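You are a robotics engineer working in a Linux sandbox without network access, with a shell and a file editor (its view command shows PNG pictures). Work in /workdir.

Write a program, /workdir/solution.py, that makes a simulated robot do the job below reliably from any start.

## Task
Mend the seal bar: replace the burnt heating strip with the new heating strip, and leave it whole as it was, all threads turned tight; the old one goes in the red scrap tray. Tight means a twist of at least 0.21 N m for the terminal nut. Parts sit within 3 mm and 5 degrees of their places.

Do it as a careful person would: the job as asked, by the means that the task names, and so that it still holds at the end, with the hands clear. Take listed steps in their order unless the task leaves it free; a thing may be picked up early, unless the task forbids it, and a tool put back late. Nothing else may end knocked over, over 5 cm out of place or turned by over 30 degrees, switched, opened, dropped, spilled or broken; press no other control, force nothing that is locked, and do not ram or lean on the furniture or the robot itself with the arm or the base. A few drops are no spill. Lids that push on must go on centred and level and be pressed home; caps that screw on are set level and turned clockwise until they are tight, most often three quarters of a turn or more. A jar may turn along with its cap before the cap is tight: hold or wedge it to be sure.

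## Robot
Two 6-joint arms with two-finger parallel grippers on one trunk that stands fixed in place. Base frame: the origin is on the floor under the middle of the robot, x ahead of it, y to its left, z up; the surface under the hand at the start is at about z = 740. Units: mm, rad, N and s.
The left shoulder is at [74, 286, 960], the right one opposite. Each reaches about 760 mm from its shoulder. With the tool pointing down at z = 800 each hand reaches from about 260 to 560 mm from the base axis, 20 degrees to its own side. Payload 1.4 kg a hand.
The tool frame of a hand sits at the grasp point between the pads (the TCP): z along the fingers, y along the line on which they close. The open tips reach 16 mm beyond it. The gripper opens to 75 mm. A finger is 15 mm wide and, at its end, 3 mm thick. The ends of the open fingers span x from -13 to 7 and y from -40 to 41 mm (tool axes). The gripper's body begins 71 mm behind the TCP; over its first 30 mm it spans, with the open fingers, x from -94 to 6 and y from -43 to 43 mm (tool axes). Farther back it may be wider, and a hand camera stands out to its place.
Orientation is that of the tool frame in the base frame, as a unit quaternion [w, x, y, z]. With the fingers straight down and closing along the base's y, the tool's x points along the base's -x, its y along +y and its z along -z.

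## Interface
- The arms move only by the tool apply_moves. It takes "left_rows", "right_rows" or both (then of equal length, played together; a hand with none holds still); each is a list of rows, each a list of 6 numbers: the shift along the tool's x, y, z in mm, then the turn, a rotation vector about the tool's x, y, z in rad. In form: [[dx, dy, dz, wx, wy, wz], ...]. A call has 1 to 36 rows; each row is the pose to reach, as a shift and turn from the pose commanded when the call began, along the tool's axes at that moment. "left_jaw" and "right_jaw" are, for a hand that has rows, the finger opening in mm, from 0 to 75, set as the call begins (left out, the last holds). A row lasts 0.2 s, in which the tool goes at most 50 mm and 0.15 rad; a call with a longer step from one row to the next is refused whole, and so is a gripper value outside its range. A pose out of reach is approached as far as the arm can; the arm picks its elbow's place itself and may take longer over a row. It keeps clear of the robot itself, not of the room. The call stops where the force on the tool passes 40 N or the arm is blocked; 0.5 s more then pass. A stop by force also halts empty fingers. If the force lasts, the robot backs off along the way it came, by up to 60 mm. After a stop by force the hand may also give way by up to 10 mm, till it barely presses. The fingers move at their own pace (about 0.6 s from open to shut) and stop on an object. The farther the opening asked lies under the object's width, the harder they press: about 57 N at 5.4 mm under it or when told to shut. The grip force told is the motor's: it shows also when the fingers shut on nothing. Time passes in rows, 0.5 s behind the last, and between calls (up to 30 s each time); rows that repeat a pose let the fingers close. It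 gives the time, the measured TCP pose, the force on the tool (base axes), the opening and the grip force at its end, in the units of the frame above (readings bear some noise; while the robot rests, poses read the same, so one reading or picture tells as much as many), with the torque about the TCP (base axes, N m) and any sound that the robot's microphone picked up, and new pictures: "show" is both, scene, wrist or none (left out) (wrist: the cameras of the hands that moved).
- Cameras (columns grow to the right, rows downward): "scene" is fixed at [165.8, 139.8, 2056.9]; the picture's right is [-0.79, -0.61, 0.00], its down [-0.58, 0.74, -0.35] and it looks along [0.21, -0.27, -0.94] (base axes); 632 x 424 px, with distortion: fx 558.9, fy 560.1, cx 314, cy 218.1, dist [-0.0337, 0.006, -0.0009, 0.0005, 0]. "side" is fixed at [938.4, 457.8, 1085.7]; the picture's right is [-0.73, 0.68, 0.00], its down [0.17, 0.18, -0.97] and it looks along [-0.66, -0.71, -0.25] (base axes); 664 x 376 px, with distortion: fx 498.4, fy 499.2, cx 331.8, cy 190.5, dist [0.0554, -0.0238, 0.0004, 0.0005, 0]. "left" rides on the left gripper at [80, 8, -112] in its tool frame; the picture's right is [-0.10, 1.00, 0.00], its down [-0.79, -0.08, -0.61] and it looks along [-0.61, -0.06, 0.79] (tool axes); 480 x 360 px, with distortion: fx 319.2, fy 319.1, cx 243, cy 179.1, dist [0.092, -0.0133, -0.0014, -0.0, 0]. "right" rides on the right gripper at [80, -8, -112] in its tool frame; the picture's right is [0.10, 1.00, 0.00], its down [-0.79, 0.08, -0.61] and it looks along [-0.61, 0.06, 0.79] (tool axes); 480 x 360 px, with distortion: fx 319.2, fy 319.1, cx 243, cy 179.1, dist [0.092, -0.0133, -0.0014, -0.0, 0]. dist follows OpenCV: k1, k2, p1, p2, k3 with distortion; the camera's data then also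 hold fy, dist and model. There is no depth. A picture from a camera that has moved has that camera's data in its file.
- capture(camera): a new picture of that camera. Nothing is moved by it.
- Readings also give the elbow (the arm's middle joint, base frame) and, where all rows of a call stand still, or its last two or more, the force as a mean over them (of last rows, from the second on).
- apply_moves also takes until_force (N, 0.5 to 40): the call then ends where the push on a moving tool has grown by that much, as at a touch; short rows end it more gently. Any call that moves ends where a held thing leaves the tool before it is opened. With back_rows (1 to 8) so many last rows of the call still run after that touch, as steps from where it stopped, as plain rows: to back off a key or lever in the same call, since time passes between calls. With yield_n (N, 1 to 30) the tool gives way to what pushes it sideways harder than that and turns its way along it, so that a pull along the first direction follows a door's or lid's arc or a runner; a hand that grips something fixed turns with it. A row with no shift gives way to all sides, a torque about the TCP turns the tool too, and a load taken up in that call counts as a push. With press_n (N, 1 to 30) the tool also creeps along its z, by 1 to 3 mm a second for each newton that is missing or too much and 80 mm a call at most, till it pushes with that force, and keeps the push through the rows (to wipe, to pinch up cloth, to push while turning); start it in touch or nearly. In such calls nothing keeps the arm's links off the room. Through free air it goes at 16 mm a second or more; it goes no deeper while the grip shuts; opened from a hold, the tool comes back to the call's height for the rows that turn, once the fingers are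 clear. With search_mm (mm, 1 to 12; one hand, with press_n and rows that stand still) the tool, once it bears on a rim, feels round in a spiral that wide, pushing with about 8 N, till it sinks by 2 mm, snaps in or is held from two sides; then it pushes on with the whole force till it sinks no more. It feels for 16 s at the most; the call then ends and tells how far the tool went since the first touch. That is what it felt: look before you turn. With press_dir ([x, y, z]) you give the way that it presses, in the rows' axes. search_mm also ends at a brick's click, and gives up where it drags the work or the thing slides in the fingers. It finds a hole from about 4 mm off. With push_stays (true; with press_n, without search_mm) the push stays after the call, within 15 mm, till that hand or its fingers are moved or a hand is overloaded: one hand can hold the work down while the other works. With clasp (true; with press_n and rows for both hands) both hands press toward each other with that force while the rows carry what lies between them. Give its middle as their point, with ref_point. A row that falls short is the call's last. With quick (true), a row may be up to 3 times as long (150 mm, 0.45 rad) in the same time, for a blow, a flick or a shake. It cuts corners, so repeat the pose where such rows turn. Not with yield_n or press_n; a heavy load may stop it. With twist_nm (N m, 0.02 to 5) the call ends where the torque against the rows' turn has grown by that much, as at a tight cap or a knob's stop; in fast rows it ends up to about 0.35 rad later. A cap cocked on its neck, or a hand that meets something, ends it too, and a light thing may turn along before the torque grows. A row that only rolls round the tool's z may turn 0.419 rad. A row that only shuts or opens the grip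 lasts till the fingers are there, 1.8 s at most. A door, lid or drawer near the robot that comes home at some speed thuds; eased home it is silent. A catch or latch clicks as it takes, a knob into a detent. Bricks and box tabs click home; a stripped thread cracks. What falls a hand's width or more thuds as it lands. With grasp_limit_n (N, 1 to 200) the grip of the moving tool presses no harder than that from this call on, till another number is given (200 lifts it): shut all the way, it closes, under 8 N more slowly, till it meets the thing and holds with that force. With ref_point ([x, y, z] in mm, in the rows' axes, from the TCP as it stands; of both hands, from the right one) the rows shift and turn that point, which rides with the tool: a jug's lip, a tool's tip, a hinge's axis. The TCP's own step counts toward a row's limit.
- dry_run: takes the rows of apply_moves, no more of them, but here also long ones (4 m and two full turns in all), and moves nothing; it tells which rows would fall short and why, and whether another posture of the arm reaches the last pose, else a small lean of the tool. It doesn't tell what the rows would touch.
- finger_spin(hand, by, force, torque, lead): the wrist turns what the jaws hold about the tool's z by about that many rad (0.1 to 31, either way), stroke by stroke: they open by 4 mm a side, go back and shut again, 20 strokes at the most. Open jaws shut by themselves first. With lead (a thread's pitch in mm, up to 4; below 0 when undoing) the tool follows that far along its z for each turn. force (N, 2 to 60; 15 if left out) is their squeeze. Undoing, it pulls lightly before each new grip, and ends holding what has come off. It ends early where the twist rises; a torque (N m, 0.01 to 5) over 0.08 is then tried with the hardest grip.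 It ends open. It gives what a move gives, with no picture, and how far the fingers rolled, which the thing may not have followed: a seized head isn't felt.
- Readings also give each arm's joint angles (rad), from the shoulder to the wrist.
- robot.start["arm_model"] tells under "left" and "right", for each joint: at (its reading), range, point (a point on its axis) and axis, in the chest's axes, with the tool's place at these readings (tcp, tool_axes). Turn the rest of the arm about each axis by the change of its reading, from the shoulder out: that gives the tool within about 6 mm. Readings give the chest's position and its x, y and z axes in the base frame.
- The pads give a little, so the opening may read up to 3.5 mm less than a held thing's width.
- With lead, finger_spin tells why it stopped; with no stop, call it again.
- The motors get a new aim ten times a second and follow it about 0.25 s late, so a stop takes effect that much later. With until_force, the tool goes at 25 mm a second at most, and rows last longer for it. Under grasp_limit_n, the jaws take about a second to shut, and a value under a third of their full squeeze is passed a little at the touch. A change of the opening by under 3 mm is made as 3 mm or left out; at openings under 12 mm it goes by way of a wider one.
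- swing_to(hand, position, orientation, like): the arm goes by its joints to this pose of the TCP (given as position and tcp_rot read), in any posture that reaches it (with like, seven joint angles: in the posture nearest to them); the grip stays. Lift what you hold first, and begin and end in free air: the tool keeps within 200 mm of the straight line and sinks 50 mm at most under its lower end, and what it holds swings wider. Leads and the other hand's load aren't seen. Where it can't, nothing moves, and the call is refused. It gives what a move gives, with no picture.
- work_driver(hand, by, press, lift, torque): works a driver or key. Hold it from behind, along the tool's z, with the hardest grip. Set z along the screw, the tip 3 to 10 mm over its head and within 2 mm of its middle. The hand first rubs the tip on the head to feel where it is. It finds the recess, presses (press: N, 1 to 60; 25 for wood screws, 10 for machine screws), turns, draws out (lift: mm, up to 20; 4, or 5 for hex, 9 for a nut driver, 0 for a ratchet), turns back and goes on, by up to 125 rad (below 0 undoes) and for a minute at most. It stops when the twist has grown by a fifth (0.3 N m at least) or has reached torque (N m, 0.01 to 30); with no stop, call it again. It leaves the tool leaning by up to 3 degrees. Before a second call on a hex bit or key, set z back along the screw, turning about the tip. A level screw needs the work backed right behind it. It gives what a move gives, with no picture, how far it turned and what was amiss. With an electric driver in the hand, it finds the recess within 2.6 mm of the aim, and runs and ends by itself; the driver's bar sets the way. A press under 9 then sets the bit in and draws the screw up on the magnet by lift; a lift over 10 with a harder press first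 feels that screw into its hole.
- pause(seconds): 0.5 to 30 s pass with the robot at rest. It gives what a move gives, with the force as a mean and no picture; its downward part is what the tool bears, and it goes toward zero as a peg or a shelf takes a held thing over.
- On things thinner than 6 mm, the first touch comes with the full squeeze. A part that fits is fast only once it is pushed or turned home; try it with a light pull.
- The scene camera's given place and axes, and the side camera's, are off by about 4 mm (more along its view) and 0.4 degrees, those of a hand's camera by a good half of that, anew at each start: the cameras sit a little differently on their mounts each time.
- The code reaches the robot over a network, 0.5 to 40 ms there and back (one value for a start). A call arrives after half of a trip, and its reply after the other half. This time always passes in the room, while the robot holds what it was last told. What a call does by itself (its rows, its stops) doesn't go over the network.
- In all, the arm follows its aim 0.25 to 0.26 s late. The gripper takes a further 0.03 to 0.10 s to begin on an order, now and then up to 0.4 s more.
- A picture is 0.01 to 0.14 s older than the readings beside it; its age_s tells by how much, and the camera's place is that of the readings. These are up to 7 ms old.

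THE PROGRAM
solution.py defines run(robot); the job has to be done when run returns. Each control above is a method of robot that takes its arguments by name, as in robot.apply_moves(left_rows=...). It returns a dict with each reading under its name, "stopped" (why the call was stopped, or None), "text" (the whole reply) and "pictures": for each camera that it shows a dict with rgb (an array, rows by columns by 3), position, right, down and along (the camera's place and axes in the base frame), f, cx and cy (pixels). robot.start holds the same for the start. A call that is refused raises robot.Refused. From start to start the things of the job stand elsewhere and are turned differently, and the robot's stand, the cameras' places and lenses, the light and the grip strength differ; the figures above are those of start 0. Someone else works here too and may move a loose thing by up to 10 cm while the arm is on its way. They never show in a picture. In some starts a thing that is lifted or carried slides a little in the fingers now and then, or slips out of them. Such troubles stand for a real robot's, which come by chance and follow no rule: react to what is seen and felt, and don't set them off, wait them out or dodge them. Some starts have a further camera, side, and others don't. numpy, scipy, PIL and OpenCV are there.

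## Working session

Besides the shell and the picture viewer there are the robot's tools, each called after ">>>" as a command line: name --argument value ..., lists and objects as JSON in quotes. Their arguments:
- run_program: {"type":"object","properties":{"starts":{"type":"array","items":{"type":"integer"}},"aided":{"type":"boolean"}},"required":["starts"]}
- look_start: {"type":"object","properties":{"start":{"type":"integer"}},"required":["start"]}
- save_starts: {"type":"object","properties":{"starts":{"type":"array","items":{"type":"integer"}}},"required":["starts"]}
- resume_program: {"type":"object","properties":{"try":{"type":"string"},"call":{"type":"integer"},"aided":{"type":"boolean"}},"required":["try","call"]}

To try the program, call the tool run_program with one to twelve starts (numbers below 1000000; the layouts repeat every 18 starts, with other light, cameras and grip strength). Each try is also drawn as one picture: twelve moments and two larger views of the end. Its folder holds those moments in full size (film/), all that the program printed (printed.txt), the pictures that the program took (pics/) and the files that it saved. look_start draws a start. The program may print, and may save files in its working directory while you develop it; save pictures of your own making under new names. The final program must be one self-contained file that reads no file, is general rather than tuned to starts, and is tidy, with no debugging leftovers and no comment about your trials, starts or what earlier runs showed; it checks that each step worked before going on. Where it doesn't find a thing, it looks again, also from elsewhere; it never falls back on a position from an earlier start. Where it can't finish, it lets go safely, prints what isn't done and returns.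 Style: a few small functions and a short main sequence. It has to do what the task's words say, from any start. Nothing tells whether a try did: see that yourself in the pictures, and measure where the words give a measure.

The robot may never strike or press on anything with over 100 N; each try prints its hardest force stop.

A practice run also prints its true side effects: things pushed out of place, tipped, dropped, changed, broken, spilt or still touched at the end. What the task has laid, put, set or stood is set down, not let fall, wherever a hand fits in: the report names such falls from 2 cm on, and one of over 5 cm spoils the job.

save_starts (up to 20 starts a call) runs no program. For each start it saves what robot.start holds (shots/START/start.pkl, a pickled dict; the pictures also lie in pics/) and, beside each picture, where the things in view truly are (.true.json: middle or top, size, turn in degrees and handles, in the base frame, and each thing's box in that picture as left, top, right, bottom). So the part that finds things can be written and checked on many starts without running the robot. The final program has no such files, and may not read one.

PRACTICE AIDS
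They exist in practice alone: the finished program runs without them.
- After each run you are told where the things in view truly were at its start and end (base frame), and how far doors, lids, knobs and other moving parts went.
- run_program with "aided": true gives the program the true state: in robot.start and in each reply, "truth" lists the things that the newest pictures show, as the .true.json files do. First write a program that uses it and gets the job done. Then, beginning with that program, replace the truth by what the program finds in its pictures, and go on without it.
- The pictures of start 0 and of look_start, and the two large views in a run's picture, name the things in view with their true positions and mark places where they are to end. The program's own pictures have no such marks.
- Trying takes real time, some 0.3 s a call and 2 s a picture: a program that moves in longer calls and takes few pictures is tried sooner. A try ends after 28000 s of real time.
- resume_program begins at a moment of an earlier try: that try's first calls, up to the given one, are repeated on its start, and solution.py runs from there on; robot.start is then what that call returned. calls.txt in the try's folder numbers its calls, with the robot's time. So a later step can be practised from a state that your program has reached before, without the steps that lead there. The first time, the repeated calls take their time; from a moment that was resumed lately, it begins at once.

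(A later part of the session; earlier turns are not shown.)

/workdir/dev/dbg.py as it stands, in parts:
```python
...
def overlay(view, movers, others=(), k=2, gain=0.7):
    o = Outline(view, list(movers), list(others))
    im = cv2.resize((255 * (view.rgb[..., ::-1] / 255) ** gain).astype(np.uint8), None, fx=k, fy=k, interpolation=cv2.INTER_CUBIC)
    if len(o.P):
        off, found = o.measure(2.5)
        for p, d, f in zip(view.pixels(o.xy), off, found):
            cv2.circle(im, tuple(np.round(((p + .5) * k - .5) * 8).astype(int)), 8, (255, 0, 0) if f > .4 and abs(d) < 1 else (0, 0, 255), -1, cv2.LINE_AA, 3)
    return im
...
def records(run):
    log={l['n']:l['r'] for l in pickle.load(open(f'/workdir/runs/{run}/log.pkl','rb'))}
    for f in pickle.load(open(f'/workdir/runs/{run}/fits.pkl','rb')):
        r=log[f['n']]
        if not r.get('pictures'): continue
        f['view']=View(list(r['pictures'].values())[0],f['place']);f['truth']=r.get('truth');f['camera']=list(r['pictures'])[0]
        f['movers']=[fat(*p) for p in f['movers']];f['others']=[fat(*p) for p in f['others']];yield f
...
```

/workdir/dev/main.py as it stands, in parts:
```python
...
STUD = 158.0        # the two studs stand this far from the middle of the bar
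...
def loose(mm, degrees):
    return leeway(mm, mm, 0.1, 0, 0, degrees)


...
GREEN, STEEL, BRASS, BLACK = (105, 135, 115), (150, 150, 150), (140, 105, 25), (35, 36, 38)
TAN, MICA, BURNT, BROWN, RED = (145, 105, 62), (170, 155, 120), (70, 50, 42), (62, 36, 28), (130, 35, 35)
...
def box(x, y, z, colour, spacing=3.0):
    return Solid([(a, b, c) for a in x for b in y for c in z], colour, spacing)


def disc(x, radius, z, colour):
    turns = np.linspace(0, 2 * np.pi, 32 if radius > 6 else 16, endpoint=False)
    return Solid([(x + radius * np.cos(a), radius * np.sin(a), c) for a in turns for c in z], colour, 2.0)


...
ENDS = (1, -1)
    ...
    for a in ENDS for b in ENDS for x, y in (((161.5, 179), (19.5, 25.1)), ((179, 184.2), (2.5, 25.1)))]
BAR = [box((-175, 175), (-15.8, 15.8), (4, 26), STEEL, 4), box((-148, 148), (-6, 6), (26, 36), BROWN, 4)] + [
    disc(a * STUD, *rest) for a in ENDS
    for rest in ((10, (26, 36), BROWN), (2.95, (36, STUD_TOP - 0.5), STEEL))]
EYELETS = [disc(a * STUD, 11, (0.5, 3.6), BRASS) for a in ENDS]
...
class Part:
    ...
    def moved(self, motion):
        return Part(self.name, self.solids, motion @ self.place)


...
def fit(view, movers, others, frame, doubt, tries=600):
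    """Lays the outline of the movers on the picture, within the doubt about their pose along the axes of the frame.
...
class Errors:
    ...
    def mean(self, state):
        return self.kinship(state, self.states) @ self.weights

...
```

```bash
cd /workdir && sed -n 480,1000p dev/main.py
```

```text
        return place @ pose((x - self.load.tail, y, z), (0, -tilt, sway)) @ flat(self.load.tail) @ inv(self.hold)

    def hand(self):
        T = self.where()
        return [Part("finger", FINGERS[s], T @ flat(y=s * self.opening / 2)) for s in ENDS] + [Part("palm", PALM, T)]

    def track(self, goals, pace):
        """The joint angles along a way through the goals that curves round the shoulder."""
        T, q, path, shoulder = self.where(), self.q, [], self.points[0]
        for goal in goals:
            a, b, v = self.bearing(T[:3, 3]), self.bearing(goal[:3, 3]), gap(goal, T)
            start, end = inv(flat(*shoulder, a)) @ T, inv(flat(*shoulder, b)) @ goal
            count = int(max(norm(v[:3]) / pace, norm(v[3:]) / 0.14)) + 1
            for k in np.arange(1, count + 1) / count:
                point = flat(*shoulder, a + (b - a) * k) @ nudge(start, gap(end, start) * k)
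                for _ in range(2):
                    q, miss = self.solve(nudge(point, -self.errors.mean(self.state(q))), q)
                if miss > 25:
                    raise Mishap(f"the {self.side} arm cannot reach its goal")
                path.append(q)
            T = goal
        return path

    def led(self, path):
        """Adds to each joint the lead that its friction asks for."""
        reach = norm(self.where()[:2, 3] - self.points[0, :2])
        slack = np.array([6.5, 3 + 0.025 * reach, 7, 5, 5.7, 5.3]) * 1e-3
        lead, aims = np.clip(self.aim - self.bias - self.q, -slack, slack), []
        for before, q in zip([self.q] + path, path):
            lead = np.clip(lead + (q - before) / 0.0015 * slack, -slack, slack)
            aims.append(q + lead + self.bias)
        return aims

    def split(self, a, b):
        v = gap(self.chain(a)[0], self.chain(b)[0])
        if norm(v[:3]) < 48 and norm(v[3:]) < 0.148:
            return [b]
        return self.split(a, (a + b) / 2) + self.split((a + b) / 2, b)

    def send(self, aims, **options):
        """Plays the aims of the joints as rows. Gives why they were stopped, if they were."""
        steps = [q for a, b in zip([self.aim] + aims, aims) for q in self.split(a, b)]
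        for first in range(0, len(steps), 36):
            back, batch = inv(self.chain(self.aim)[0]), steps[first:first + 36]
            rows = [gap(back @ self.chain(q)[0], np.eye(4)).round(7).tolist() for q in batch]
            reply = self.robot.apply_moves(**{f"{self.side}_rows": rows}, **options)
            for q in [] if reply["stopped"] else batch:
                self.link = np.clip(self.link, q[0] - 2 * self.PLAY, q[0] + 2 * self.PLAY)
            self.moves += 1
            motors = self.read(reply)
            self.aim = motors if reply["stopped"] else batch[-1]
            if reply["stopped"]:
                return reply["stopped"]
        return None

    def move(self, *goals, pace=35.0, jaw=None, twist=None):
        """Sets the fingers, if asked to, and then passes through the goals. Only a given twist may cut that short."""
        path, options = self.track(goals, pace), {}
        if jaw is not None:
            options[f"{self.side}_jaw"] = float(jaw)
        if twist:
            options["twist_nm"] = twist
        stopped = self.send([self.aim] * (jaw is not None) + self.led(path), **options)
        if stopped and not twist:
            raise Mishap(stopped)
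        return path

    def goto(self, *goals, **options):
        """A move through free air, from which the arm also learns how it sags."""
        before = self.q
        target = self.move(*goals, **options)[-1]
        self.bias += 0.2 * np.clip(target - self.q, -0.006, 0.006) * (np.abs(self.q - before) > 0.004)

    def rise(self, pace=20.0):
        """Straight up, till the fingertips or what they hold can pass over everything on the bench."""
        lowest = self.load.place[2, 3] if self.load else self.where()[2, 3] - 15
        if lowest < TABLE + CARRY - 5:
            self.move(up(self.where(), TABLE + CARRY - lowest), pace=pace)

    def folded(self, bearing):
        return flat(*self.points[0, :2], 0, bearing) @ pinch((190, 0, TABLE + 250))

    def tuck(self, aside=0.0):
        """Folds the arm up near its shoulder, out of the way of the other arm and of the scene camera."""
        self.rise()
        self.goto(self.folded(self.bearing(self.where()[:3, 3])), self.folded(self.waiting + aside), pace=45)
        self.tucked = True

    def picture(self):
        view = View(self.robot.capture(camera=self.side)["pictures"][self.side], self.where() @ self.mount)
        if not self.errors.errors:
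            T, hand = self.where(), self.hand()
            motion, share, _ = fit(view, hand[:2], hand[2:], pose(view.place[:3, 3], T[:3, :3]), leeway(2.5, 2.5, 2.5, 0, 0, 0))
            if share > 0.35:
                self.mount = inv(motion @ T) @ view.place
                view.place = T @ self.mount
        return view

    def sight(self, view, movers, others, doubt, tries=600):
        """Fits standing parts to a picture of this hand's camera and shares the misfit out between the arm's error and
        the parts' place. Gives the motion that corrects that place, or None if the picture does not show them."""
        T, place, state = self.where(), movers[0].place, self.state(self.q)
        lever = levered(T[:3, 3] - place[:3, 3])
        theirs = lever @ doubt @ lever.T
        mine = 2 * self.errors.doubt(state) + leeway(0.4, 0.4, 0.4, 0.15, 0.15, 0.15)
        motion, share, info = fit(view, movers, others + self.hand(), pose(T[:3, 3]), mine + theirs, tries)
        if share < SEEN:
            return None
        noise = inv(info + inv(leeway(50, 50, 50, 10, 10, 10))) + leeway(0.15, 0.15, 0.15, 0.05, 0.05, 0.05)
        self.errors.learn(state, gap(inv(motion) @ T, self.chain(self.q)[0]), noise + theirs)
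        self.place_load()
        view.place = self.where() @ self.mount
        free = np.diag(doubt) > np.diag(leeway(0.2, 0.2, 0.2, 0.01, 0.01, 0.01))
        return nudge(place, gap(self.where() @ inv(T) @ motion @ place, place) * free) @ inv(place)

    def sight_load(self, view, others):
        """Finds how the load sits in the fingers; it may have slid."""
        T, others = self.where(), others + self.hand()
        self.load.place = T @ self.gripped
        firm, slid = (fit(view, [self.load], others, T @ flat(z=12), doubt, 1000)
                      for doubt in (leeway(1, 0.4, 0.5, 0.4, 0.4, 0.6), leeway(5, 0.4, 5, 0.7, 5, 0.7)))
        motion, share, _ = slid if slid[1] > firm[1] + 0.1 else firm
        if share < SEEN:
            raise Mishap(f"the {self.load.name} is not seen in the fingers")
        self.hold = inv(T) @ motion @ self.load.place
        if motion is slid[0]:
            self.gripped = self.hold
        self.place_load()


# ---------------------------------------------------------------- the bench

class Bench:
    """What is on the bench, and what the arms can do with it."""

    def __init__(self, robot):
        self.robot, self.arms = robot, [Arm(robot, "left", 0.0), Arm(robot, "right", -1.45)]
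        self.jig, self.bar = Part("jig", JIG), Part("seal bar", BAR, seat=flat())
        self.tray, self.rest = Part("scrap tray", TRAY), Part("strip rest", REST)
        self.new = Part("new strip", NEW_STRIP, width=14, grips=[((-134, 0, -4), 0)], seat=flat(z=36), tail=STUD)
        self.old = Part("burnt strip", OLD_STRIP, width=14, grips=[((x, 0, -3), 0) for x in (-40, 40, 100)],
                        seat=flat(z=36), tail=STUD)
        self.cover = Part("cover", COVER, width=22, grips=[((-120, 0, 4), 0)], seat=flat(z=27), tail=144)
        self.clamps = [Part("end clamp", CLAMP, turns=1, width=26, grips=[((2, 0, 4), 0), ((2, 0, 4), np.pi)],
                            seat=flat(end * STUD, 0, 40, np.pi * (end > 0))) for end in ENDS]
        self.nuts = [Part("terminal nut", NUT, turns=12, width=28, grips=[((0, 0, 6.5), 0)], seat=flat(end * STUD, 0, 54))
                     for end in ENDS]
        self.mounted = [self.bar, self.old, self.cover, *self.clamps, *self.nuts]
        self.parts, self.strange = [], np.zeros(MAP.shape[:2])

    def but(self, *parts):
        return [part for part in self.parts if part not in parts]

    def heights(self):
        """For each cell of the map, the top of the highest thing within 30 mm; unknown things count as tall."""
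        top = TABLE + 100.0 * self.strange
        for part in self.parts:
            for solid in part.solids:
                corners, inside = carry(part.place, solid.corners), np.zeros(top.shape, np.uint8)
                cv2.fillConvexPoly(inside, cv2.convexHull(np.int32([cell_of(c)[::-1] for c in corners])), 1)
                top = np.maximum(top, inside * corners[:, 2].max())
        return cv2.dilate(top, cv2.getStructuringElement(cv2.MORPH_ELLIPSE, (2 * int(30 / CELL) + 1,) * 2))

    # ------------------------------------------------------------ looking

    def overviews(self):
        """Pictures of the whole bench: by the scene camera with the idle arms tucked away, and with them elsewhere."""
        for aside in (0.0, -0.7):
            for arm in self.arms:
                if not arm.load and (aside or not arm.tucked):
                    arm.tuck(aside if arm.side == "left" else -aside)
            yield View(self.robot.capture(camera="scene")["pictures"]["scene"])
        for arm in self.arms:
            if not arm.load:
                arm.tuck()

    def find(self, movers, near=None, view=None, least=0.55):
        """Finds parts anywhere on the bench, or within reach of a place, and gives the picture that showed them."""
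        allowed = MAP[..., 0] > 0 if near is None else norm(MAP - near[:2, 3], axis=2) < 140
        for view in chain([view] if view else [], self.overviews()):
            worth, motion = search(view, movers, self.but(*movers), allowed)
            if worth > least:
                for part in movers:
                    part.place = motion @ part.place
                self.parts = self.but(*movers) + movers
                return view
        raise Mishap(f"the {movers[0].name} is not to be seen")

    def survey(self):
        for part in self.mounted:
            part.place = up(part.seat, TABLE)
        self.jig.place, self.tray.place, self.rest.place, self.new.place = (flat(z=TABLE + z) for z in (0, 0, 0, 14))
        view = self.find([self.jig, *self.mounted])
        view = self.find([self.tray], view=view)
        view = self.find([self.new], view=view)
        view = self.find([self.rest], self.new.place, view)
        tones = cv2.medianBlur(np.float32(np.nan_to_num(view.from_above(TABLE), nan=-9)), 3)
        green = (np.abs(tones - tones.mean(2, keepdims=True)).max(2) < 0.07) & (np.abs(tones.mean(2) + 0.1) < 0.5)
        self.strange = cv2.morphologyEx(np.uint8(~green & (self.heights() == TABLE)), cv2.MORPH_OPEN, np.ones((3, 3)))

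    def look(self, arm, *targets):
        """Takes a picture by the hand, and by it corrects the arm, the bar, the targets and the load."""
        view = arm.picture()
        firm = [self.bar] + [nut for nut in self.nuts if nut in self.mounted and nut not in targets]
        arm.sight(view, [self.jig, *firm], self.but(self.jig, *firm), loose(0, 0), 600 if arm.errors.errors else 4000)
        if not arm.errors.errors:
            raise Mishap(f"the {arm.side} hand does not see the jig")
        motion = arm.sight(view, firm, self.but(*firm), loose(0.5, 0.15), 0)
        for part in self.mounted if motion is not None else []:
            part.place = motion @ part.place
        for part in targets:
            motion = arm.sight(view, [part], self.but(part), self.doubt(part))
            if motion is None:
                raise Mishap(f"the {part.name} is not seen at its place")
            part.place = motion @ part.place
        if arm.load:
            arm.sight_load(view, self.but(arm.load))

    def doubt(self, part):
        if part in self.mounted and part in self.nuts:
            return leeway(0.5, 0.5, 2, 0, 0, 0)
        return loose(1.5 if part in self.mounted else 4, 8 if part in self.clamps else 0 if part in self.nuts else 0.7)

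    def use(self, arm, p):
        """Clears the way for an arm to work at p. The first time, it learns its errors by looking at the jig."""
        for other in self.arms:
            if other is not arm and not other.tucked:
                other.tuck()
        arm.rise()
        if arm.tucked:
            arm.goto(arm.folded(np.clip(arm.bearing(p) * arm.axes[0, 2], 0, 1) * arm.axes[0, 2]), pace=45, jaw=45)
        arm.tucked = False
        if not arm.errors.errors:
            ends = [carry(self.bar.place, (x, 0, 30)) for x in (-130, 130)]
            for lean in LEANS[1:4]:
                end = min(ends, key=lambda e: abs(norm(e[:2] - arm.points[0, :2]) - 430))
                arm.goto(pinch(end, arm.bearing(end), lean) @ flat(z=-130))
                with suppress(Mishap):
                    return self.look(arm)

    # ------------------------------------------------------------ taking and putting

    def plan(self, part, support, places):
        """The arm, the grip and the one of the places on the support with which the part is moved most easily."""
        heights, best = self.heights(), (np.inf,)
        ways = sorted(((norm((support.place @ p - part.place)[:2, 3]) / 1000, p) for p in places), key=lambda w: w[0])
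        for lean, arm, (point, heading) in product(LEANS, self.arms, part.grips):
            grip = pinch(point, heading, lean)
            cost, turn = min(((arm.strain(part.place @ t @ grip, heights), t) for t in part.turns), key=lambda c: c[0])
            cost += lean ** 2 + 0.1 * arm.tucked
            for way, place in ways:
                if cost + way >= best[0]:
                    break
                total = cost + way + arm.strain(support.place @ place @ grip, heights)
                best = min(best, (total, arm, grip, turn, place), key=lambda b: b[0])
        if best[0] == np.inf:
            raise Mishap(f"neither arm can move the {part.name}")
        return best[1:]

    def approach(self, arm, part, grip):
        """Brings the open fingers round the part, looking on the way."""
        self.use(arm, part.place[:3, 3])
        high = up(part.place @ grip @ flat(z=-40), 20)
        arm.goto(up(high, max(0, TABLE + CARRY + 15 - high[2, 3])), jaw=part.width + 16)
        self.look(arm, part)
        arm.goto(up(part.place @ grip, 18), pace=20)
        self.look(arm, part)
        arm.goto(part.place @ grip, pace=6)

    def take(self, arm, part, grip):
        self.approach(arm, part, grip)
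        arm.move(jaw=0)
        if not -4 < arm.opening - part.width < 2:
            raise Mishap(f"the fingers missed the {part.name}")
        offset = gap(inv(arm.where()) @ part.place @ grip, np.eye(4)) * [1, 0, 1, 0, 1, 0]
        arm.load, arm.hold = part, nudge(np.eye(4), offset) @ inv(grip)
        arm.gripped = arm.hold
        self.mounted = [other for other in self.mounted if other is not part]
        arm.rise(pace=7)
        self.look(arm)

    def let_go(self, arm, place):
        """Opens the fingers with the load at the place, and looks whether it stays there."""
        part = arm.load
        arm.move(arm.where())
        arm.load, part.place = None, place
        arm.move(up(arm.where(), 25), pace=10, jaw=part.width + 16)
        self.look(arm, part)

    def put(self, arm, support, place):
        """Sets the load down at a place on the support. What has to end under the beam is slid there, tail first."""
        def over(height, slid=1.0):
            goal = support.place @ place
            way = max(0, BEAM[0] + 15 - carry(goal, (-arm.load.tail, 0, 0))[0]) / max(goal[0, 0], 0.5)
            return arm.holding(goal, height, way * (1 - slid), tilt=0.08 * (way > 0 and height > 10))

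        arm.goto(over(TABLE + CARRY - (support.place @ place)[2, 3], 0))
        if support is self.tray:
            self.find([self.tray], self.tray.place, least=0.4)
            arm.goto(over(CARRY - 5, 0), over(16, 0), over(16), pace=15)
        else:
            arm.goto(over(30), pace=20)
        self.look(arm, *[support] * (support is self.rest))
        arm.move(over(10), over(-4), pace=5)
        self.let_go(arm, support.place @ place)

    def thread(self, arm, seat):
        """Lowers the load over a stud, or the cover over the strip, down to its seat. The tail goes first, as the
        camera shows that end."""
        part = arm.load
        rim = (40 if part is self.cover else STUD_TOP) - seat[2, 3]
        floor = NUT_TURNS if part in self.nuts else 0

        def at(height, x=0.0, y=0.0, tilt=0.045, sway=0.0):
            return arm.holding(self.bar.place @ seat, height, x, y, tilt * (part.tail > 0), sway)

        def height():
            return carry(inv(self.bar.place @ seat) @ part.place, (-part.tail, 0, 0))[2]

        arm.goto(at(TABLE + CARRY + 5 - (self.bar.place @ seat)[2, 3]))
        self.look(arm)
        if part is self.cover:
            arm.goto(at(rim + 18), pace=15)
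            self.look(arm)
        arm.move(at(rim + 8), at(rim - 8), pace=4)
        for radius in (2.0, 4.0, None):
            self.look(arm)
            if height() < rim - 3:
                break
            if radius is None:
                raise Mishap(f"the {part.name} does not go on")
            turns = np.linspace(0, 4 * np.pi, 21)
            arm.move(*[at(rim - 8, *radius * np.sin(a / 4) * np.array([np.cos(a), np.sin(a)])) for a in turns])
        if part.tail:
            steps = np.linspace(0, 1, 25)
            arm.move(*[at((rim - 8) * (1 - k) - 2 * k, tilt=0.045 - 0.06 * k, sway=0.02 * np.sin(np.pi * k ** 2) * np.sin(24 * k)) for k in steps])
        else:
            arm.move(at(floor - 3), pace=5)
        if height() > floor + 3.5:
            raise Mishap(f"the {part.name} does not go down")
        self.mounted.append(part)
        self.let_go(arm, up(self.bar.place @ seat, floor))

    def transfer(self, part, support, places):
        """Moves a part to one of the places on the support, and starts over if something goes wrong."""
        arm, grip, turn, place = self.plan(part, support, places)
        part.place = part.place @ turn
        self.take(arm, part, grip)
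        if support is self.bar:
            self.thread(arm, place)
        else:
            self.put(arm, support, place)

    def park(self, part):
        """Lays a small part on a free patch of the bench."""
        free = distance_transform_edt(self.heights() == TABLE)[::10, ::10] * CELL > 14
        spots = [flat(*p, TABLE, yaw) for p in MAP[::10, ::10][free] for yaw in np.arange(8) * np.pi / 4]
        self.transfer(part, self.jig, [inv(self.jig.place) @ spot for spot in spots])

    def park_cover(self):
        """Lays the cover on the strip rest, on the side that the new strip leaves free."""
        side = -np.sign((inv(self.rest.place) @ self.new.place)[1, 3])
        self.transfer(self.cover, self.rest, [flat(0, 25 * side, 14) @ turn for turn in self.cover.turns])

    def scrap(self):
        self.transfer(self.old, self.tray, [flat(z=5) @ turn for turn in self.old.turns])

    def refit(self, part):
        self.transfer(part, self.bar, [part.seat @ turn for turn in part.turns])

    # ------------------------------------------------------------ the nuts

    def face(self, nut, way):
        """Brings the hand that can turn the nut farthest round it. Gives the arm and the grips of one stroke, which
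        runs anticlockwise for the way 1 and clockwise for -1."""
        heights, options = self.heights(), []
        nut.place = pose(nut.place[:3, 3])
        for arm, lean in product(self.arms, LEANS):
            grips = [pinch(nut.grips[0][0], arm.bearing(nut.place[:3, 3]) + way * h, lean) for h in np.linspace(-1.2, 1.2, 19)]
            strains = np.array([arm.strain(nut.place @ grip, heights) for grip in grips])
            runs = label(strains < 2.2)[0]
            for run in range(1, runs.max() + 1):
                steps = np.flatnonzero(runs == run)
                options.append((len(steps) / 8 - strains[steps].mean() - lean ** 2, arm, grips[steps[0]:steps[-1] + 1]))
        _, arm, grips = max(options, key=lambda o: o[0], default=(0, None, []))
        if len(grips) < 4:
            raise Mishap("neither arm can turn the nut")
        self.use(arm, nut.place[:3, 3])
        for grip in grips[-1], grips[len(grips) // 2]:
            arm.goto(up(nut.place @ grip, 38), jaw=nut.width + 16)
            self.look(arm, nut)
        self.approach(arm, nut, grips[0])
        return arm, grips

    def stroke(self, arm, nut, grips, push=0.0, **options):
        """Shuts the fingers on the nut and turns it through the grips. Gives by how many turns."""
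        before = arm.where()
        arm.move(*[up(nut.place @ grip, -push) for grip in grips[1:]], jaw=0, **options)
        if not -4 < arm.opening - nut.width < 2:
            raise Mishap("the fingers missed the nut")
        turns = gap(arm.where(), before)[5] / (2 * np.pi)
        nut.place = up(nut.place, turns)
        nut.place[2, 3] = np.clip(nut.place[2, 3], TABLE + nut.seat[2, 3], TABLE + nut.seat[2, 3] + NUT_TURNS)
        return abs(turns)

    def swing_back(self, arm, nut, grips):
        """Opens the fingers and takes them back to the first grip, high enough to miss the clamp."""
        lifts = np.minimum(5, np.minimum(2.5 * np.arange(len(grips)), 1.5 * np.arange(len(grips))[::-1]))
        arm.move(*[up(nut.place @ grip, lift) for grip, lift in zip(grips[::-1], lifts)], jaw=nut.width + 12)

    def nut_height(self, arm, nut):
        """Lets go of the nut and sees how far it stands over its seat."""
        arm.move(up(arm.where(), 22), pace=10, jaw=nut.width + 16)
        self.look(arm, nut)
        return nut.place[2, 3] - TABLE - nut.seat[2, 3]

    def unscrew(self, nut):
        arm, grips = self.face(nut, 1)
        turns = self.stroke(arm, nut, grips, -0.3)
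        while turns < NUT_TURNS + 0.5:
            self.swing_back(arm, nut, grips)
            turns += self.stroke(arm, nut, grips, -0.3)
        if self.nut_height(arm, nut) < NUT_TURNS - 2:
            raise Mishap("the nut has not come up")

    def tighten(self, nut):
        arm, grips = self.face(nut, -1)
        turns = 0.0
        while turns < NUT_TURNS + 3:
            turns += self.stroke(arm, nut, grips, 2.0 if turns < 1.5 else 0.5, twist=0.2)
            T = arm.where()
            while arm.twist < TIGHT and gap(T, nut.place @ grips[-1])[5] > 0.04:
                T = pose(nut.place[:3, 3]) @ flat(yaw=-0.06) @ pose(-nut.place[:3, 3]) @ T
                arm.move(T)
            if arm.twist >= TIGHT:
                break
            self.swing_back(arm, nut, grips)
        tight = arm.twist >= TIGHT
        arm.move(arm.where())
        if self.nut_height(arm, nut) > 2 or not tight:
            raise Mishap("the nut has not come tight")

    def withdraw(self):
        for arm in self.arms:
            if not arm.tucked:
                arm.tuck()


def steps_of(bench):
    return [
        ("find the parts", bench.survey),
        *[step for nut in bench.nuts for step in (("unscrew a nut", bench.unscrew, nut), ("lay it aside", bench.park, nut))],
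        *[("take off a clamp", bench.park, clamp) for clamp in bench.clamps],
        ("take off the cover", bench.park_cover),
        ("scrap the burnt strip", bench.scrap),
        ("fit the new strip", bench.refit, bench.new),
        ("put the cover back", bench.refit, bench.cover),
        *[("put a clamp back", bench.refit, clamp) for clamp in bench.clamps],
        *[step for nut in bench.nuts for step in (("put a nut back", bench.refit, nut), ("tighten it", bench.tighten, nut))],
    ]


def run(robot):
    bench = Bench(robot)
    for name, step, *parts in steps_of(bench):
        step(*parts)
    bench.withdraw()
```

```bash
cd /workdir && cat dev/dbg.py && cat dev/sol.sh dev/show.sh dev/t21.py dev/ov.py dev/replay.py; ls; ls runs | tail -30
```

```text
"dev wrapper: logging, overlays, checkpoints"
import sys,time,pickle,traceback
sys.path.insert(0,'/workdir/dev')
import main
from main import *
np.set_printoptions(suppress=True,precision=1,linewidth=220)
deg=np.radians
def overlay(view, movers, others=(), k=2, gain=0.7):
    o = Outline(view, list(movers), list(others))
    im = cv2.resize((255 * (view.rgb[..., ::-1] / 255) ** gain).astype(np.uint8), None, fx=k, fy=k, interpolation=cv2.INTER_CUBIC)
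    if len(o.P):
        off, found = o.measure(2.5)
        for p, d, f in zip(view.pixels(o.xy), off, found):
            cv2.circle(im, tuple(np.round(((p + .5) * k - .5) * 8).astype(int)), 8, (255, 0, 0) if f > .4 and abs(d) < 1 else (0, 0, 255), -1, cv2.LINE_AA, 3)
    return im
def six(v): return '(%.1f %.1f %.1f|%.1f %.1f %.1f)'%(*v[:3],*np.degrees(v[3:]))
def yaw_of(T): return np.degrees(np.arctan2(T[1,0],T[0,0]))
class Logged:
    def __init__(s, robot):
        s.robot, s.start, s.Refused, s.log, s.n = robot, robot.start, robot.Refused, [dict(call='start', r=robot.start,n=0)], 0
    def __getattr__(s, name):
        if name.startswith('__'): raise AttributeError(name)
        def f(**kw):
            r = getattr(s.robot, name)(**kw); s.n += 1
            s.log.append(dict(call=name, kw=kw, r=r, n=s.n))
            odd=[k for k in r if ' ' in k and not k.startswith(('left_','right_','chest','stops so far')) and 'joints allow' not in k]
            if r.get('stopped') or odd: say('  !!',s.n,r.get('stopped'),[(k,r[k]) for k in odd if k!=r.get('stopped')][:4])
            return r
        return f
    def __reduce__(s): return (type(None), ())
    def truths(s,*names):
        r=[l['r'] for l in s.log if 'truth' in l['r'] and l['r'].get('pictures')]
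        return [(t['name'][:9],t.get('centre'),t.get('yaw'),t.get('tilt')) for t in r[-1]['truth'] if 'centre' in t and any(n in t['name'] for n in names)] if r else ''
OUT=None;R=None;last={};FITS=[]
SOLIDS={'jig':'JIG','seal bar':'BAR','scrap tray':'TRAY','strip rest':'REST','new strip':'NEW_STRIP','burnt strip':'OLD_STRIP','cover':'COVER','end clamp':'CLAMP','terminal nut':'NUT','palm':'PALM'}
def slim(p): return (p.name+('' if p.name!='finger' else '+' if p.solids[0].corners[:,1].max()>1 else '-'),p.place.copy())
def fat(name,place): return Part(name,main.FINGERS[1 if name[-1]=='+' else -1] if name.startswith('finger') else getattr(main,SOLIDS[name]),place)
def records(run):
    log={l['n']:l['r'] for l in pickle.load(open(f'/workdir/runs/{run}/log.pkl','rb'))}
    for f in pickle.load(open(f'/workdir/runs/{run}/fits.pkl','rb')):
        r=log[f['n']]
        if not r.get('pictures'): continue
        f['view']=View(list(r['pictures'].values())[0],f['place']);f['truth']=r.get('truth');f['camera']=list(r['pictures'])[0]
        f['movers']=[fat(*p) for p in f['movers']];f['others']=[fat(*p) for p in f['others']];yield f
def say(*a):
    print(*a,file=OUT,flush=True)
def patch(cls,name):
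    def deco(f):
        old=getattr(cls,name)
        setattr(cls,name,lambda *a,**k:f(old,*a,**k))
    return deco
@patch(main,'fit')
def _(old,view,movers,*a,**k):
    r=old(view,movers,*a,**k);last.setdefault('fits',[]).append((movers[0].name,r[1]))
    FITS.append(dict(n=R.n if R else 0,place=view.place.copy(),movers=[slim(p) for p in movers],others=[slim(p) for p in a[0]],args=a[1:],kw=k,result=r));return r
@patch(main,'search')
def _(old,view,movers,*a):
    r=old(view,movers,*a);P=r[1]@movers[0].place;say('  search',movers[0].name,'%.2f'%r[0],P[:3,3],'%.1f'%yaw_of(P));return r
@patch(Arm,'sight')
def _(old,A,view,movers,others,doubt,*a):
    T=A.where();m=old(A,view,movers,others,doubt,*a);sh=last['fits'][-1][1];P=movers[0].place
    if sh: last['line']+=' | %s %.2f'%(movers[0].name[:9],sh)+('' if m is None else ' arm'+six(gap(A.where(),T)) if movers[0].name=='jig' else ' %.1f %.1f %.1f %.1f°'%(*gap(m@P,P)[:3],np.degrees(gap(m@P,P)[5])))
    return m
@patch(Arm,'sight_load')
def _(old,A,view,others):
    F=flat(z=12);H=A.gripped
    try: old(A,view,others)
    finally: last['line']+=' | load %.2f %.2f '%tuple(f[1] for f in last['fits'][-2:])+six(gap(inv(F)@A.hold@inv(H)@F,np.eye(4)))
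@patch(Arm,'picture')
def _(old,A):
    m=A.mount;last['view']=v=old(A)
    if not A.errors.errors: say('  fingers %.2f'%last['fits'][-1][1],six(gap(A.mount,m)))
    return v
@patch(Bench,'look')
def _(old,B,A,*t):
    last['line']=''
    try: return old(B,A,*t)
    finally:
        if A.load and A.load.seat is not None:
            P=inv(B.bar.place)@A.load.place;e={'new strip':-158,'cover':-144}.get(A.load.name,0)
            if abs(P[1,3])<10: last['line']+=' at %s'%carry(P,(e,0,0))+(' far %s'%carry(P,(-e,0,0)) if e else '')
        say('  look',R.n,last['line']);cv2.imwrite(f'ov_{R.n:03d}.jpg',overlay(last['view'],B.parts,A.hand()))
@patch(Arm,'move')
def _(old,A,*g,**k):
    try: return old(A,*g,**k)
    finally:
        r=R.log[-1]['r']
        if VERBOSE and (k.get('pace',35)<8 or len(g)>2 or not g or VERBOSE>1) and A.side+'_opening' in r:
            say('    move',R.n,A.side[0],six(gap(A.where(),g[-1])) if g else '','F',np.array(r[A.side+'_ft_force']),'M %.2f jaw %.1f'%(A.twist,A.opening))
@patch(Bench,'plan')
def _(old,B,part,support,places):
    t=time.time();A,grip,turn,place=r=old(B,part,support,places);P=support.place@place
    say('  plan %.1fs'%(time.time()-t),A.side,'lean %.0f'%np.degrees(np.arccos(-grip[2,2])),'grip',grip[:3,3],'to',P[:3,3],'%.0f'%yaw_of(P));return r
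@patch(Bench,'face')
def _(old,B,nut,way):
    A,g=r=old(B,nut,way);say('  face',A.side,'lean %.0f'%np.degrees(np.arccos(-g[0][2,2])),len(g));return r
VERBOSE=1
def go(robot,resume=None,until=None,extra=None):
    global OUT,R
    OUT=open('dbg.txt','w');R=robot=Logged(robot);first=0
    try:
        if resume:
            R.n=resume[1];first,B=pickle.load(open('/workdir/runs/%s/ck_%d.pkl'%resume,'rb'));B.robot=R;fresh=Bench.__new__(Bench)
            for A in B.arms: A.robot=R
            F=Bench(type('X',(),dict(start=pickle.load(open('/workdir/shots/0/start.pkl','rb')))))
            def allparts(b): return [b.jig,b.bar,b.tray,b.rest,b.new,b.old,b.cover,*b.clamps,*b.nuts]
            for p,f in zip(allparts(B),allparts(F)): p.__dict__.update({k:v for k,v in f.__dict__.items() if k!='place'})
            for o,f in [(B,F),*zip(B.arms,F.arms)]: o.__dict__.update({k:v for k,v in f.__dict__.items() if k not in o.__dict__})
        else: B=Bench(R)
        steps=steps_of(B)
        for k in range(first,until or len(steps)):
            name,step,*parts=steps[k];say('STEP',k,name,'n=%d t=%.0f'%(R.n,R.log[-1]['r'].get('t',0)))
            step(*parts)
            say('  truth',R.truths('heating','cover','end clamp','terminal'))
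            pickle.dump((k+1,B),open(f'ck_{R.n}.pkl','wb'))
        if extra: extra(B)
        else: B.withdraw()
        say('DONE')
    except Exception as e:
        say(traceback.format_exc());print('FAILED',repr(e))
    finally:
        pickle.dump(R.log,open('log.pkl','wb'));pickle.dump(FITS,open('fits.pkl','wb'))
#!/bin/bash
cat > /workdir/solution.py <<X
import sys
sys.path.insert(0,'/workdir/dev')
import dbg
def run(robot):
    dbg.go(robot$1)
X
date
#!/bin/bash
# compact view of a dbg.txt: drops the routine nut strokes
f=/workdir/runs/$1/dbg.txt
awk -v from=${2:-0} -v to=${3:-99} '/^STEP/{k=$2; nut=($0~/unscrew|tighten/); c=0} {if(k<from||k>to)next} /^    move/{if(nut){c++; buf[c%6]=$0; if(c<=3)print; next}} {if(nut&&c>3){for(i=(c-5>4?c-5:4);i<=c;i++)print buf[i%6]; c=0} print}' $f | cut -c1-${4:-250}
from dbg import *
out=[]
for run,n,(x0,y0) in ('021_start4',205,(170,0)),('021_start4',197,(320,0)),('021_start4',199,(320,0)),('021_start4',260,(170,0)):
    f=[f for f in records(run) if f['n']==n and f['movers'][0].name=='jig'][0]
    m=f['result'][0];v=f['view'];k=6;s=np.s_[y0*k:(y0+150)*k,x0*k:(x0+160)*k]
    out.append(overlay(v,[p.moved(m) for p in f['movers']],f['others'],k=k)[s])
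cv2.imwrite('/workdir/view/a.png',np.vstack([np.hstack(out[:2]),np.hstack(out[2:])]))
"ov.py RUN N NAME [k x0 y0 x1 y1]: before/after overlays of the recorded fits"
from dbg import *
run,n,name=sys.argv[1],int(sys.argv[2]),sys.argv[3]
k,x0,y0,x1,y1=map(int,sys.argv[4:9]) if len(sys.argv)>4 else (2,0,0,480,360)
f=[f for f in records(run) if f['n']==n and f['movers'][0].name.startswith(name)][0]
m=f['result'][0];v=f['view'];s=np.s_[y0*k:y1*k,x0*k:x1*k]
print(f['result'][1],six(gap(m@f['args'][0],f['args'][0])),'prior',six(np.sqrt(np.diag(f['args'][1]))))
cv2.imwrite('/workdir/view/a.png',np.hstack([overlay(v,[p.moved(M) for p in f['movers']],f['others'],k=k)[s] for M in (np.eye(4),m)]))
"replay RUN [CKRUN N]: feeds the recorded replies of a run to the present code"
import sys,os,pickle
sys.path.insert(0,'/workdir/dev')
import dbg
class End(BaseException): pass
class Fake:
    Refused=RuntimeError
    def __init__(s,log,n0):
        s.log=[l for l in log[1:] if l['n']>n0];s.start=([l for l in log if l['n']==n0] or log)[0]['r']
    def __getattr__(s,name):
        if name.startswith('__'): raise AttributeError(name)
        def f(**kw):
            if not s.log or s.log[0]['call']!=name: raise RuntimeError('log ends or differs: %s'%(s.log[0]['call'] if s.log else None))
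            return s.log.pop(0)['r']
        return f
def replay(run,resume=None,**k):
    log=pickle.load(open(f'/workdir/runs/{run}/log.pkl','rb'))
    os.makedirs('/workdir/runs/replay',exist_ok=True);os.chdir('/workdir/runs/replay')
    for f in os.listdir('.'): os.remove(f)
    dbg.go(Fake(log,resume[1] if resume else 0),resume=resume,**k)
if __name__=='__main__':
    replay(sys.argv[1],(sys.argv[2],int(sys.argv[3])) if len(sys.argv)>2 else None)
dev
pics
runs
shots
solution.py
start0
view
005_start7
006_start4
007_start4
008_start4
009_start1
009_start15
009_start6
010_start1
010_start15
010_start6
011_start4
012_start4
013_start4
014_start18
014_start19
014_start21
014_start23
014_start24
014_start28
014_start30
014_start33
015_start4
016_start4
017_start4
018_start4
019_start4
020_start4
021_start4
c1
replay
```

```bash
cd /workdir && dev/show.sh 021_start4 9 99 260; nproc; free -g
```

```text
STEP 9 fit the new strip n=194 t=491
  plan 0.0s right lean 0 grip [-135.2    0.    10.7] to [ 380.7 -132.7  776. ] 45
  look 197  | jig 0.46 arm(0.3 0.8 0.7|0.1 -0.2 -0.2) | seal bar 0.35 0.2 -0.3 0.0 -0.1° | new strip 0.88 0.5 -0.3 0.0 -0.0°
  look 199  | jig 0.44 arm(0.3 -0.4 0.1|-0.2 -0.1 0.0) | seal bar 0.25 | new strip 0.88 0.3 -0.1 0.0 -0.1°
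    move 200 r (0.0 -0.1 -0.8|0.0 0.4 -0.1) F [-2.8 -1.3  1.2] M 0.01 jaw 30.1
    move 201 r  F [-0.7 -0.2  1.1] M 0.06 jaw 13.0
    move 202 r (-1.4 -0.8 -1.0|-0.3 0.3 0.1) F [ 0.1  0.9 -1.4] M 0.02 jaw 13.0
  look 203  | jig 0.48 arm(-0.1 -0.1 0.2|-0.1 -0.0 -0.1) | seal bar 0.35 0.1 -0.2 0.0 -0.0° | load 0.50 0.57 (-0.1 0.1 0.1|0.0 -0.1 0.0)
  look 205  | jig 0.50 arm(-0.2 -0.8 -0.1|-0.2 0.0 -0.1) | seal bar 0.56 -1.1 0.8 0.0 -0.2° | load 0.74 0.74 (-0.2 0.2 0.1|-0.0 -0.0 0.1) at [-159.    -2.3   95.4] far [156.8  -0.4 106. ]
    move 206 r (-0.8 0.1 0.1|-0.0 0.2 -0.2) F [ 0.2 -1.2  0.6] M 0.03 jaw 13.0
  look 207  | jig 0.78 arm(0.3 0.2 -0.0|0.1 -0.0 0.1) | seal bar 0.68 -0.2 0.1 0.0 0.0° | load 0.73 0.73 (-0.0 0.2 0.0|0.0 -0.0 0.1) at [-158.3    0.5   57.2] far [157.4  -0.1  70.8]
    move 208 r (0.9 0.3 1.2|0.1 -0.0 0.1) F [-1.9 -0.4  3. ] M 0.02 jaw 13.0
  look 211  | jig 0.74 arm(0.3 0.4 -0.1|0.1 -0.1 -0.1) | seal bar 0.57 0.0 0.1 0.0 0.0° | new strip 0.74 0.5 -0.1 0.0 -0.0°
  truth [('new heati', [370.0, -135.0, 778.0], -135.0, 0), ('non-stick', [480.0, -209.0, 762.0], -133.0, 0), ('end clamp', [375.0, 70.0, 747.0], -135.0, 0), ('end clamp', [263.0, -403.0, 747.0], -45.0, 0), ('terminal ', [438.0, 43.0, 748.0], -165.0, 0), ('term
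STEP 10 put the cover back n=211 t=0
  plan 0.0s right lean 0 grip [-121.2    0.    18.7] to [ 379.7 -132.2  767. ] 45
  look 214  | jig 0.80 arm(0.1 -0.6 -0.3|-0.2 -0.0 -0.1) | seal bar 0.73 -0.0 0.1 0.0 0.0° | cover 0.54 -0.3 0.1 0.0 -0.0°
  look 216  | jig 0.69 arm(-0.2 0.2 0.0|0.1 0.0 -0.0) | seal bar 0.67 -0.1 0.1 0.0 0.1° | cover 0.57 0.5 0.7 0.0 0.0°
    move 217 r (0.3 0.4 0.5|0.0 0.2 0.0) F [-0.1  0.5  1.2] M 0.03 jaw 37.9
    move 218 r  F [ 0.  -0.9  0.8] M 0.02 jaw 21.0
    move 219 r (-1.1 0.1 -0.7|0.0 0.4 0.1) F [-0.7  0.2 -2.7] M -0.01 jaw 21.0
  look 220  | jig 0.79 arm(-0.4 0.2 -0.4|0.0 0.1 -0.0) | seal bar 0.72 -0.0 0.0 0.0 0.0° | load 0.66 0.67 (-0.6 0.1 -0.1|-0.0 0.0 0.1)
  look 222  | jig 0.78 arm(-0.4 -0.2 -0.2|-0.0 0.1 0.0) | seal bar 0.61 -0.1 0.1 0.0 0.0° | load 0.66 0.67 (-0.7 0.0 -0.1|-0.0 0.0 0.3) at [-145.5    0.5   94.6] far [142.3   1.8 105.2]
  look 224  | jig 0.76 arm(0.2 -0.1 -0.0|-0.0 -0.0 -0.0) | seal bar 0.57 0.0 -0.0 0.0 0.0° | load 0.70 0.71 (-0.6 0.1 -0.1|-0.0 0.0 0.1) at [-146.2    1.1   57.1] far [141.6   1.1  67.1]
    move 225 r (-1.8 0.1 -0.7|0.1 0.3 0.1) F [-0.3  0.2  0.8] M -0.01 jaw 21.0
  look 226  | jig 0.68 arm(0.3 -0.4 -0.1|-0.1 -0.0 -0.0) | seal bar 0.59 0.2 -0.0 -0.0 -0.0° | load 0.63 0.71 (-0.4 0.1 -0.0|-0.0 -0.0 0.2) at [-145.6    0.9   31.2] far [142.1   1.5  43.4]
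    move 227 r (2.9 1.4 1.4|0.4 -0.7 0.1) F [-2.3 -1.4  1.7] M -0.02 jaw 20.8
  look 230  | jig 0.77 arm(0.3 0.3 0.0|0.1 -0.1 -0.1) | seal bar 0.60 -0.0 -0.0 0.0 0.0° | cover 0.83 3.2 1.7 0.0 0.1°
  truth [('new heati', [370.0, -135.0, 778.0], -135.0, 0), ('non-stick', [372.0, -134.0, 775.0], -135.0, 0), ('end clamp', [375.0, 70.0, 747.0], -135.0, 0), ('end clamp', [263.0, -403.0, 747.0], -45.0, 0), ('terminal ', [438.0, 43.0, 748.0], -165.0, 0), ('term
STEP 11 put a clamp back n=230 t=0
  plan 0.0s right lean 22 grip [ 6.4 -0.  18.1] to [490.7 -19.6 780. ] -135
  look 233  | jig 0.61 arm(-0.7 0.6 -0.2|0.1 0.1 0.1) | seal bar 0.49 0.1 -0.1 0.0 0.0° | end clamp 0.62 0.3 -0.7 0.0 -0.1°
  look 235  | jig 0.51 arm(0.8 -1.2 -0.1|-0.2 -0.1 -0.2) | end clamp 0.71 0.3 -0.8 0.0 0.2°
    move 236 r (-0.2 -0.9 0.5|0.1 -0.0 0.0) F [ 0.6 -0.8  3. ] M -0.02 jaw 41.9
    move 237 r  F [-0.7 -1.3  1.8] M -0.02 jaw 25.3
    move 238 r (0.6 -0.2 -0.5|-0.1 -0.1 0.1) F [ 1.1  1.1 -1.1] M -0.05 jaw 25.3
  look 239  | jig 0.66 arm(-0.1 -0.3 -0.2|-0.0 0.0 -0.0) | seal bar 0.80 -0.3 -0.0 0.0 0.0° | load 0.94 0.94 (-0.8 0.2 0.3|0.0 0.2 0.1)
  look 241  | jig 0.62 arm(1.3 -1.5 0.2|-0.3 -0.2 -0.2) | seal bar 0.33 0.2 0.1 0.0 -0.0° | load 0.89 0.89 (-0.7 0.2 0.2|0.0 0.2 0.1) at [157.3  -3.5  94.3]
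    move 242 r (1.1 1.7 7.2|0.1 -0.1 -0.1) F [ 1.1 -0.7  6.1] M 0.01 jaw 25.3
  look 243  | jig 0.70 arm(-0.6 1.1 0.1|0.2 0.1 0.2) | seal bar 0.48 -0.0 -0.2 0.0 -0.0° | load 0.81 0.82 (-0.7 0.2 0.2|-0.0 0.2 0.2) at [160.6   1.9  64.4]
    move 244 r (-1.0 1.0 -1.6|0.0 0.2 -0.0) F [-3.7 -2.4  0.2] M 0.02 jaw 25.3
  look 245  | jig 0.74 arm(0.3 -0.5 -0.2|-0.1 -0.0 -0.0) | load 0.82 0.83 (-0.6 0.2 0.2|0.0 0.2 0.1) at [157.7   0.9  55.1]
    move 246 r (0.8 0.6 4.5|0.2 -0.1 0.0) F [-0.9 -0.2  4.2] M -0.04 jaw 25.3
  look 249  | jig 0.69 arm(-0.1 -0.2 -0.4|-0.1 0.1 0.0) | seal bar 0.37 0.2 0.1 0.0 -0.0° | end clamp 0.55 -0.1 -0.6 0.0 0.1°
  truth [('new heati', [370.0, -135.0, 778.0], -135.0, 0), ('non-stick', [372.0, -134.0, 775.0], -135.0, 0), ('end clamp', [476.0, -29.0, 790.0], -135.0, 7), ('end clamp', [263.0, -403.0, 747.0], -45.0, 0), ('terminal ', [438.0, 43.0, 748.0], -165.0, 0), ('ter
STEP 12 put a clamp back n=249 t=0
  plan 0.0s right lean 0 grip [ 0.8  0.  18.7] to [ 268.7 -244.5  780. ] 45
  look 252  | end clamp 0.75 -0.4 0.3 0.0 0.1°
  look 254  | end clamp 0.75 0.4 0.0 0.0 0.2°
    move 255 r (-0.2 1.1 -0.6|0.1 0.2 0.2) F [-0.9 -0.8  1.3] M 0.01 jaw 42.4
    move 256 r  F [ 0.  -0.7  1.8] M 0.03 jaw 25.3
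    move 257 r (0.8 -0.2 0.6|0.1 0.1 -0.0) F [ 1.5 -0.3 -1.7] M 0.04 jaw 25.3
  look 258  | load 0.92 0.92 (0.0 0.3 0.3|0.0 -0.0 0.1)
  look 260  | jig 0.84 arm(0.1 -0.0 -0.0|-0.0 -0.0 -0.2) | seal bar 0.68 -0.2 0.1 0.0 0.0° | load 0.78 0.79 (-0.0 0.2 0.3|0.0 0.1 0.3) at [-157.4    1.4   94.9]
    move 261 r (-0.7 0.0 6.7|0.1 0.0 0.0) F [-1.   0.2  9.6] M -0.01 jaw 25.3
  look 262  | jig 0.85 arm(-0.1 0.6 -0.1|0.2 0.1 0.1) | seal bar 0.82 -0.0 0.0 0.0 -0.0° | load 0.75 0.77 (-0.1 0.2 0.3|0.0 0.1 0.2) at [-158.1    1.    63.6]
    move 263 r (-0.3 0.2 6.8|-0.1 0.5 -0.3) F [1.4 0.7 8. ] M 0.02 jaw 25.3
  look 264  | jig 0.81 arm(-0.1 0.1 -0.1|0.0 0.0 -0.0) | seal bar 0.73 0.1 -0.0 0.0 0.0° | load 0.75 0.76 (-0.1 0.2 0.3|0.0 0.1 0.3) at [-158.3    0.8   63.7]
    move 265 r (-0.6 0.6 6.8|0.1 0.3 -0.3) F [1.2 0.3 7. ] M 0.02 jaw 25.3
  look 266  | jig 0.79 arm(0.1 -0.2 0.0|-0.1 -0.0 -0.0) | seal bar 0.74 -0.1 0.1 0.0 0.0° | load 0.73 0.74 (-0.1 0.2 0.3|0.0 0.1 0.2) at [-158.1    0.7   63.8]
Traceback (most recent call last):
  File "/workdir/dev/dbg.py", line 113, in go
    step(*parts)
    ~~~~^^^^^^^^
  File "/workdir/dev/main.py", line 848, in refit
    self.transfer(part, self.bar, [part.seat @ turn for turn in part.turns])
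    ~~~~~~~~~~~~~^^^^^^^^^^^^^^^^^^^^^^^^^^^^^^^^^^^^^^^^^^^^^^^^^^^^^^^^^^^
  File "/workdir/dev/main.py", line 829, in transfer
    self.thread(arm, place)
    ~~~~~~~~~~~^^^^^^^^^^^^
  File "/workdir/dev/main.py", line 810, in thread
    raise Mishap(f"the {part.name} does not go on")
main.Mishap: the end clamp does not go on

2
               total        used        free      shared  buff/cache   available
Mem:               3           0           3           0           0           3
Swap:              0           0           0
```

```bash
cd /workdir/dev && cat > t22.py <<'X'
from dbg import *
recs=[f for f in records('021_start4') if f['n'] in (197,199,203,205,207) and f['movers'][0].name=='jig']
recs+=[f for f in records('020_start4') if f['movers'][0].name=='jig' and f['n'] in (190,191,192,193,194)]
print([f['n'] for f in recs])
def bar(w=4,top=36,stud=64.5,pad=BROWN,post=BROWN,L=148,r=10):
    return [box((-175, 175), (-15.8, 15.8), (4, 26), STEEL, 4), box((-L, L), (-w, w), (26, top), pad, 4)] + [
    disc(a * STUD, *rest) for a in ENDS for rest in ((r, (26, 36), post), (2.95, (36, stud), STEEL))]
def score(**k):
    out=[]
    for f in recs:
        mv=[p for p in f['movers']];B=mv[1];B.solids=bar(**k);B.place=mv[0].place.copy()
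        m,sh,_=fit(f['view'],mv,f['others'],*f['args'][:2],300)
        mv=[p.moved(m) for p in mv]
        m2,sh2,_=fit(f['view'],[mv[1]],f['others']+[mv[0]],mv[1].place,loose(1,0.2),0)
        out.append((sh,sh2))
    out=np.array(out);print(k,out.mean(0).round(3).tolist(),out[:,1].round(2).tolist())
for w in 3,3.5,4,4.5,5,6: score(w=w)
for top in 34,35,37: score(top=top)
for stud in 64,65,65.5,66: score(stud=stud)
X
python t22.py
```

```text
[197, 199, 203, 205, 207, 190, 194]
{'w': 3} [0.758, 0.695] [0.74, 0.65, 0.76, 0.61, 0.68, 0.72, 0.71]
{'w': 3.5} [0.802, 0.764] [0.85, 0.78, 0.86, 0.61, 0.68, 0.77, 0.8]
{'w': 4} [0.757, 0.701] [0.84, 0.78, 0.85, 0.64, 0.68, 0.59, 0.53]
{'w': 4.5} [0.668, 0.59] [0.64, 0.55, 0.63, 0.64, 0.68, 0.52, 0.46]
{'w': 5} [0.604, 0.523] [0.53, 0.49, 0.54, 0.63, 0.68, 0.42, 0.37]
{'w': 6} [0.551, 0.424] [0.36, 0.35, 0.36, 0.58, 0.68, 0.35, 0.3]
{'top': 34} [0.704, 0.679] [0.83, 0.53, 0.82, 0.64, 0.68, 0.6, 0.65]
{'top': 35} [0.783, 0.719] [0.84, 0.71, 0.84, 0.64, 0.68, 0.78, 0.55]
{'top': 37} [0.709, 0.658] [0.84, 0.64, 0.81, 0.65, 0.68, 0.52, 0.48]
{'stud': 64} [0.757, 0.701] [0.85, 0.78, 0.85, 0.63, 0.68, 0.59, 0.53]
{'stud': 65} [0.76, 0.701] [0.84, 0.78, 0.85, 0.64, 0.67, 0.59, 0.53]
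{'stud': 65.5} [0.756, 0.695] [0.83, 0.78, 0.84, 0.64, 0.64, 0.59, 0.53]
{'stud': 66} [0.753, 0.693] [0.84, 0.78, 0.84, 0.64, 0.64, 0.59, 0.53]
```

```bash
cd /workdir/dev && sed -i 's/box((-148, 148), (-6, 6), (26, 36), BROWN, 4)/box((-148, 148), (-3.5, 3.5), (26, 36), BROWN, 4)/; s/(2.95, (36, STUD_TOP - 0.5), STEEL)/(2.95, (36, STUD_TOP), STEEL)/' main.py && cat > t23.py <<'X'
from dbg import *
out=[]
for run,n in ('021_start4',260),('021_start4',262),('021_start4',241),('021_start4',243):
    fs=[f for f in records(run) if f['n']==n]
    f=[f for f in fs if f['movers'][0].name=='end clamp'][0]
    m=f['result'][0];v=f['view'];k=5;x0,y0=150,90;s=np.s_[y0*k:(y0+150)*k,x0*k:(x0+180)*k]
    out.append(overlay(v,[p.moved(m) for p in f['movers']]+[p for p in f['others'] if p.name.startswith(('seal','finger'))],[p for p in f['others'] if not p.name.startswith(('seal','finger'))],k=k,gain=0.55)[s])
cv2.imwrite('/workdir/view/a.png',np.vstack([np.hstack(out[:2]),np.hstack(out[2:])]))
X
python t23.py
```

```text
(no output)
```

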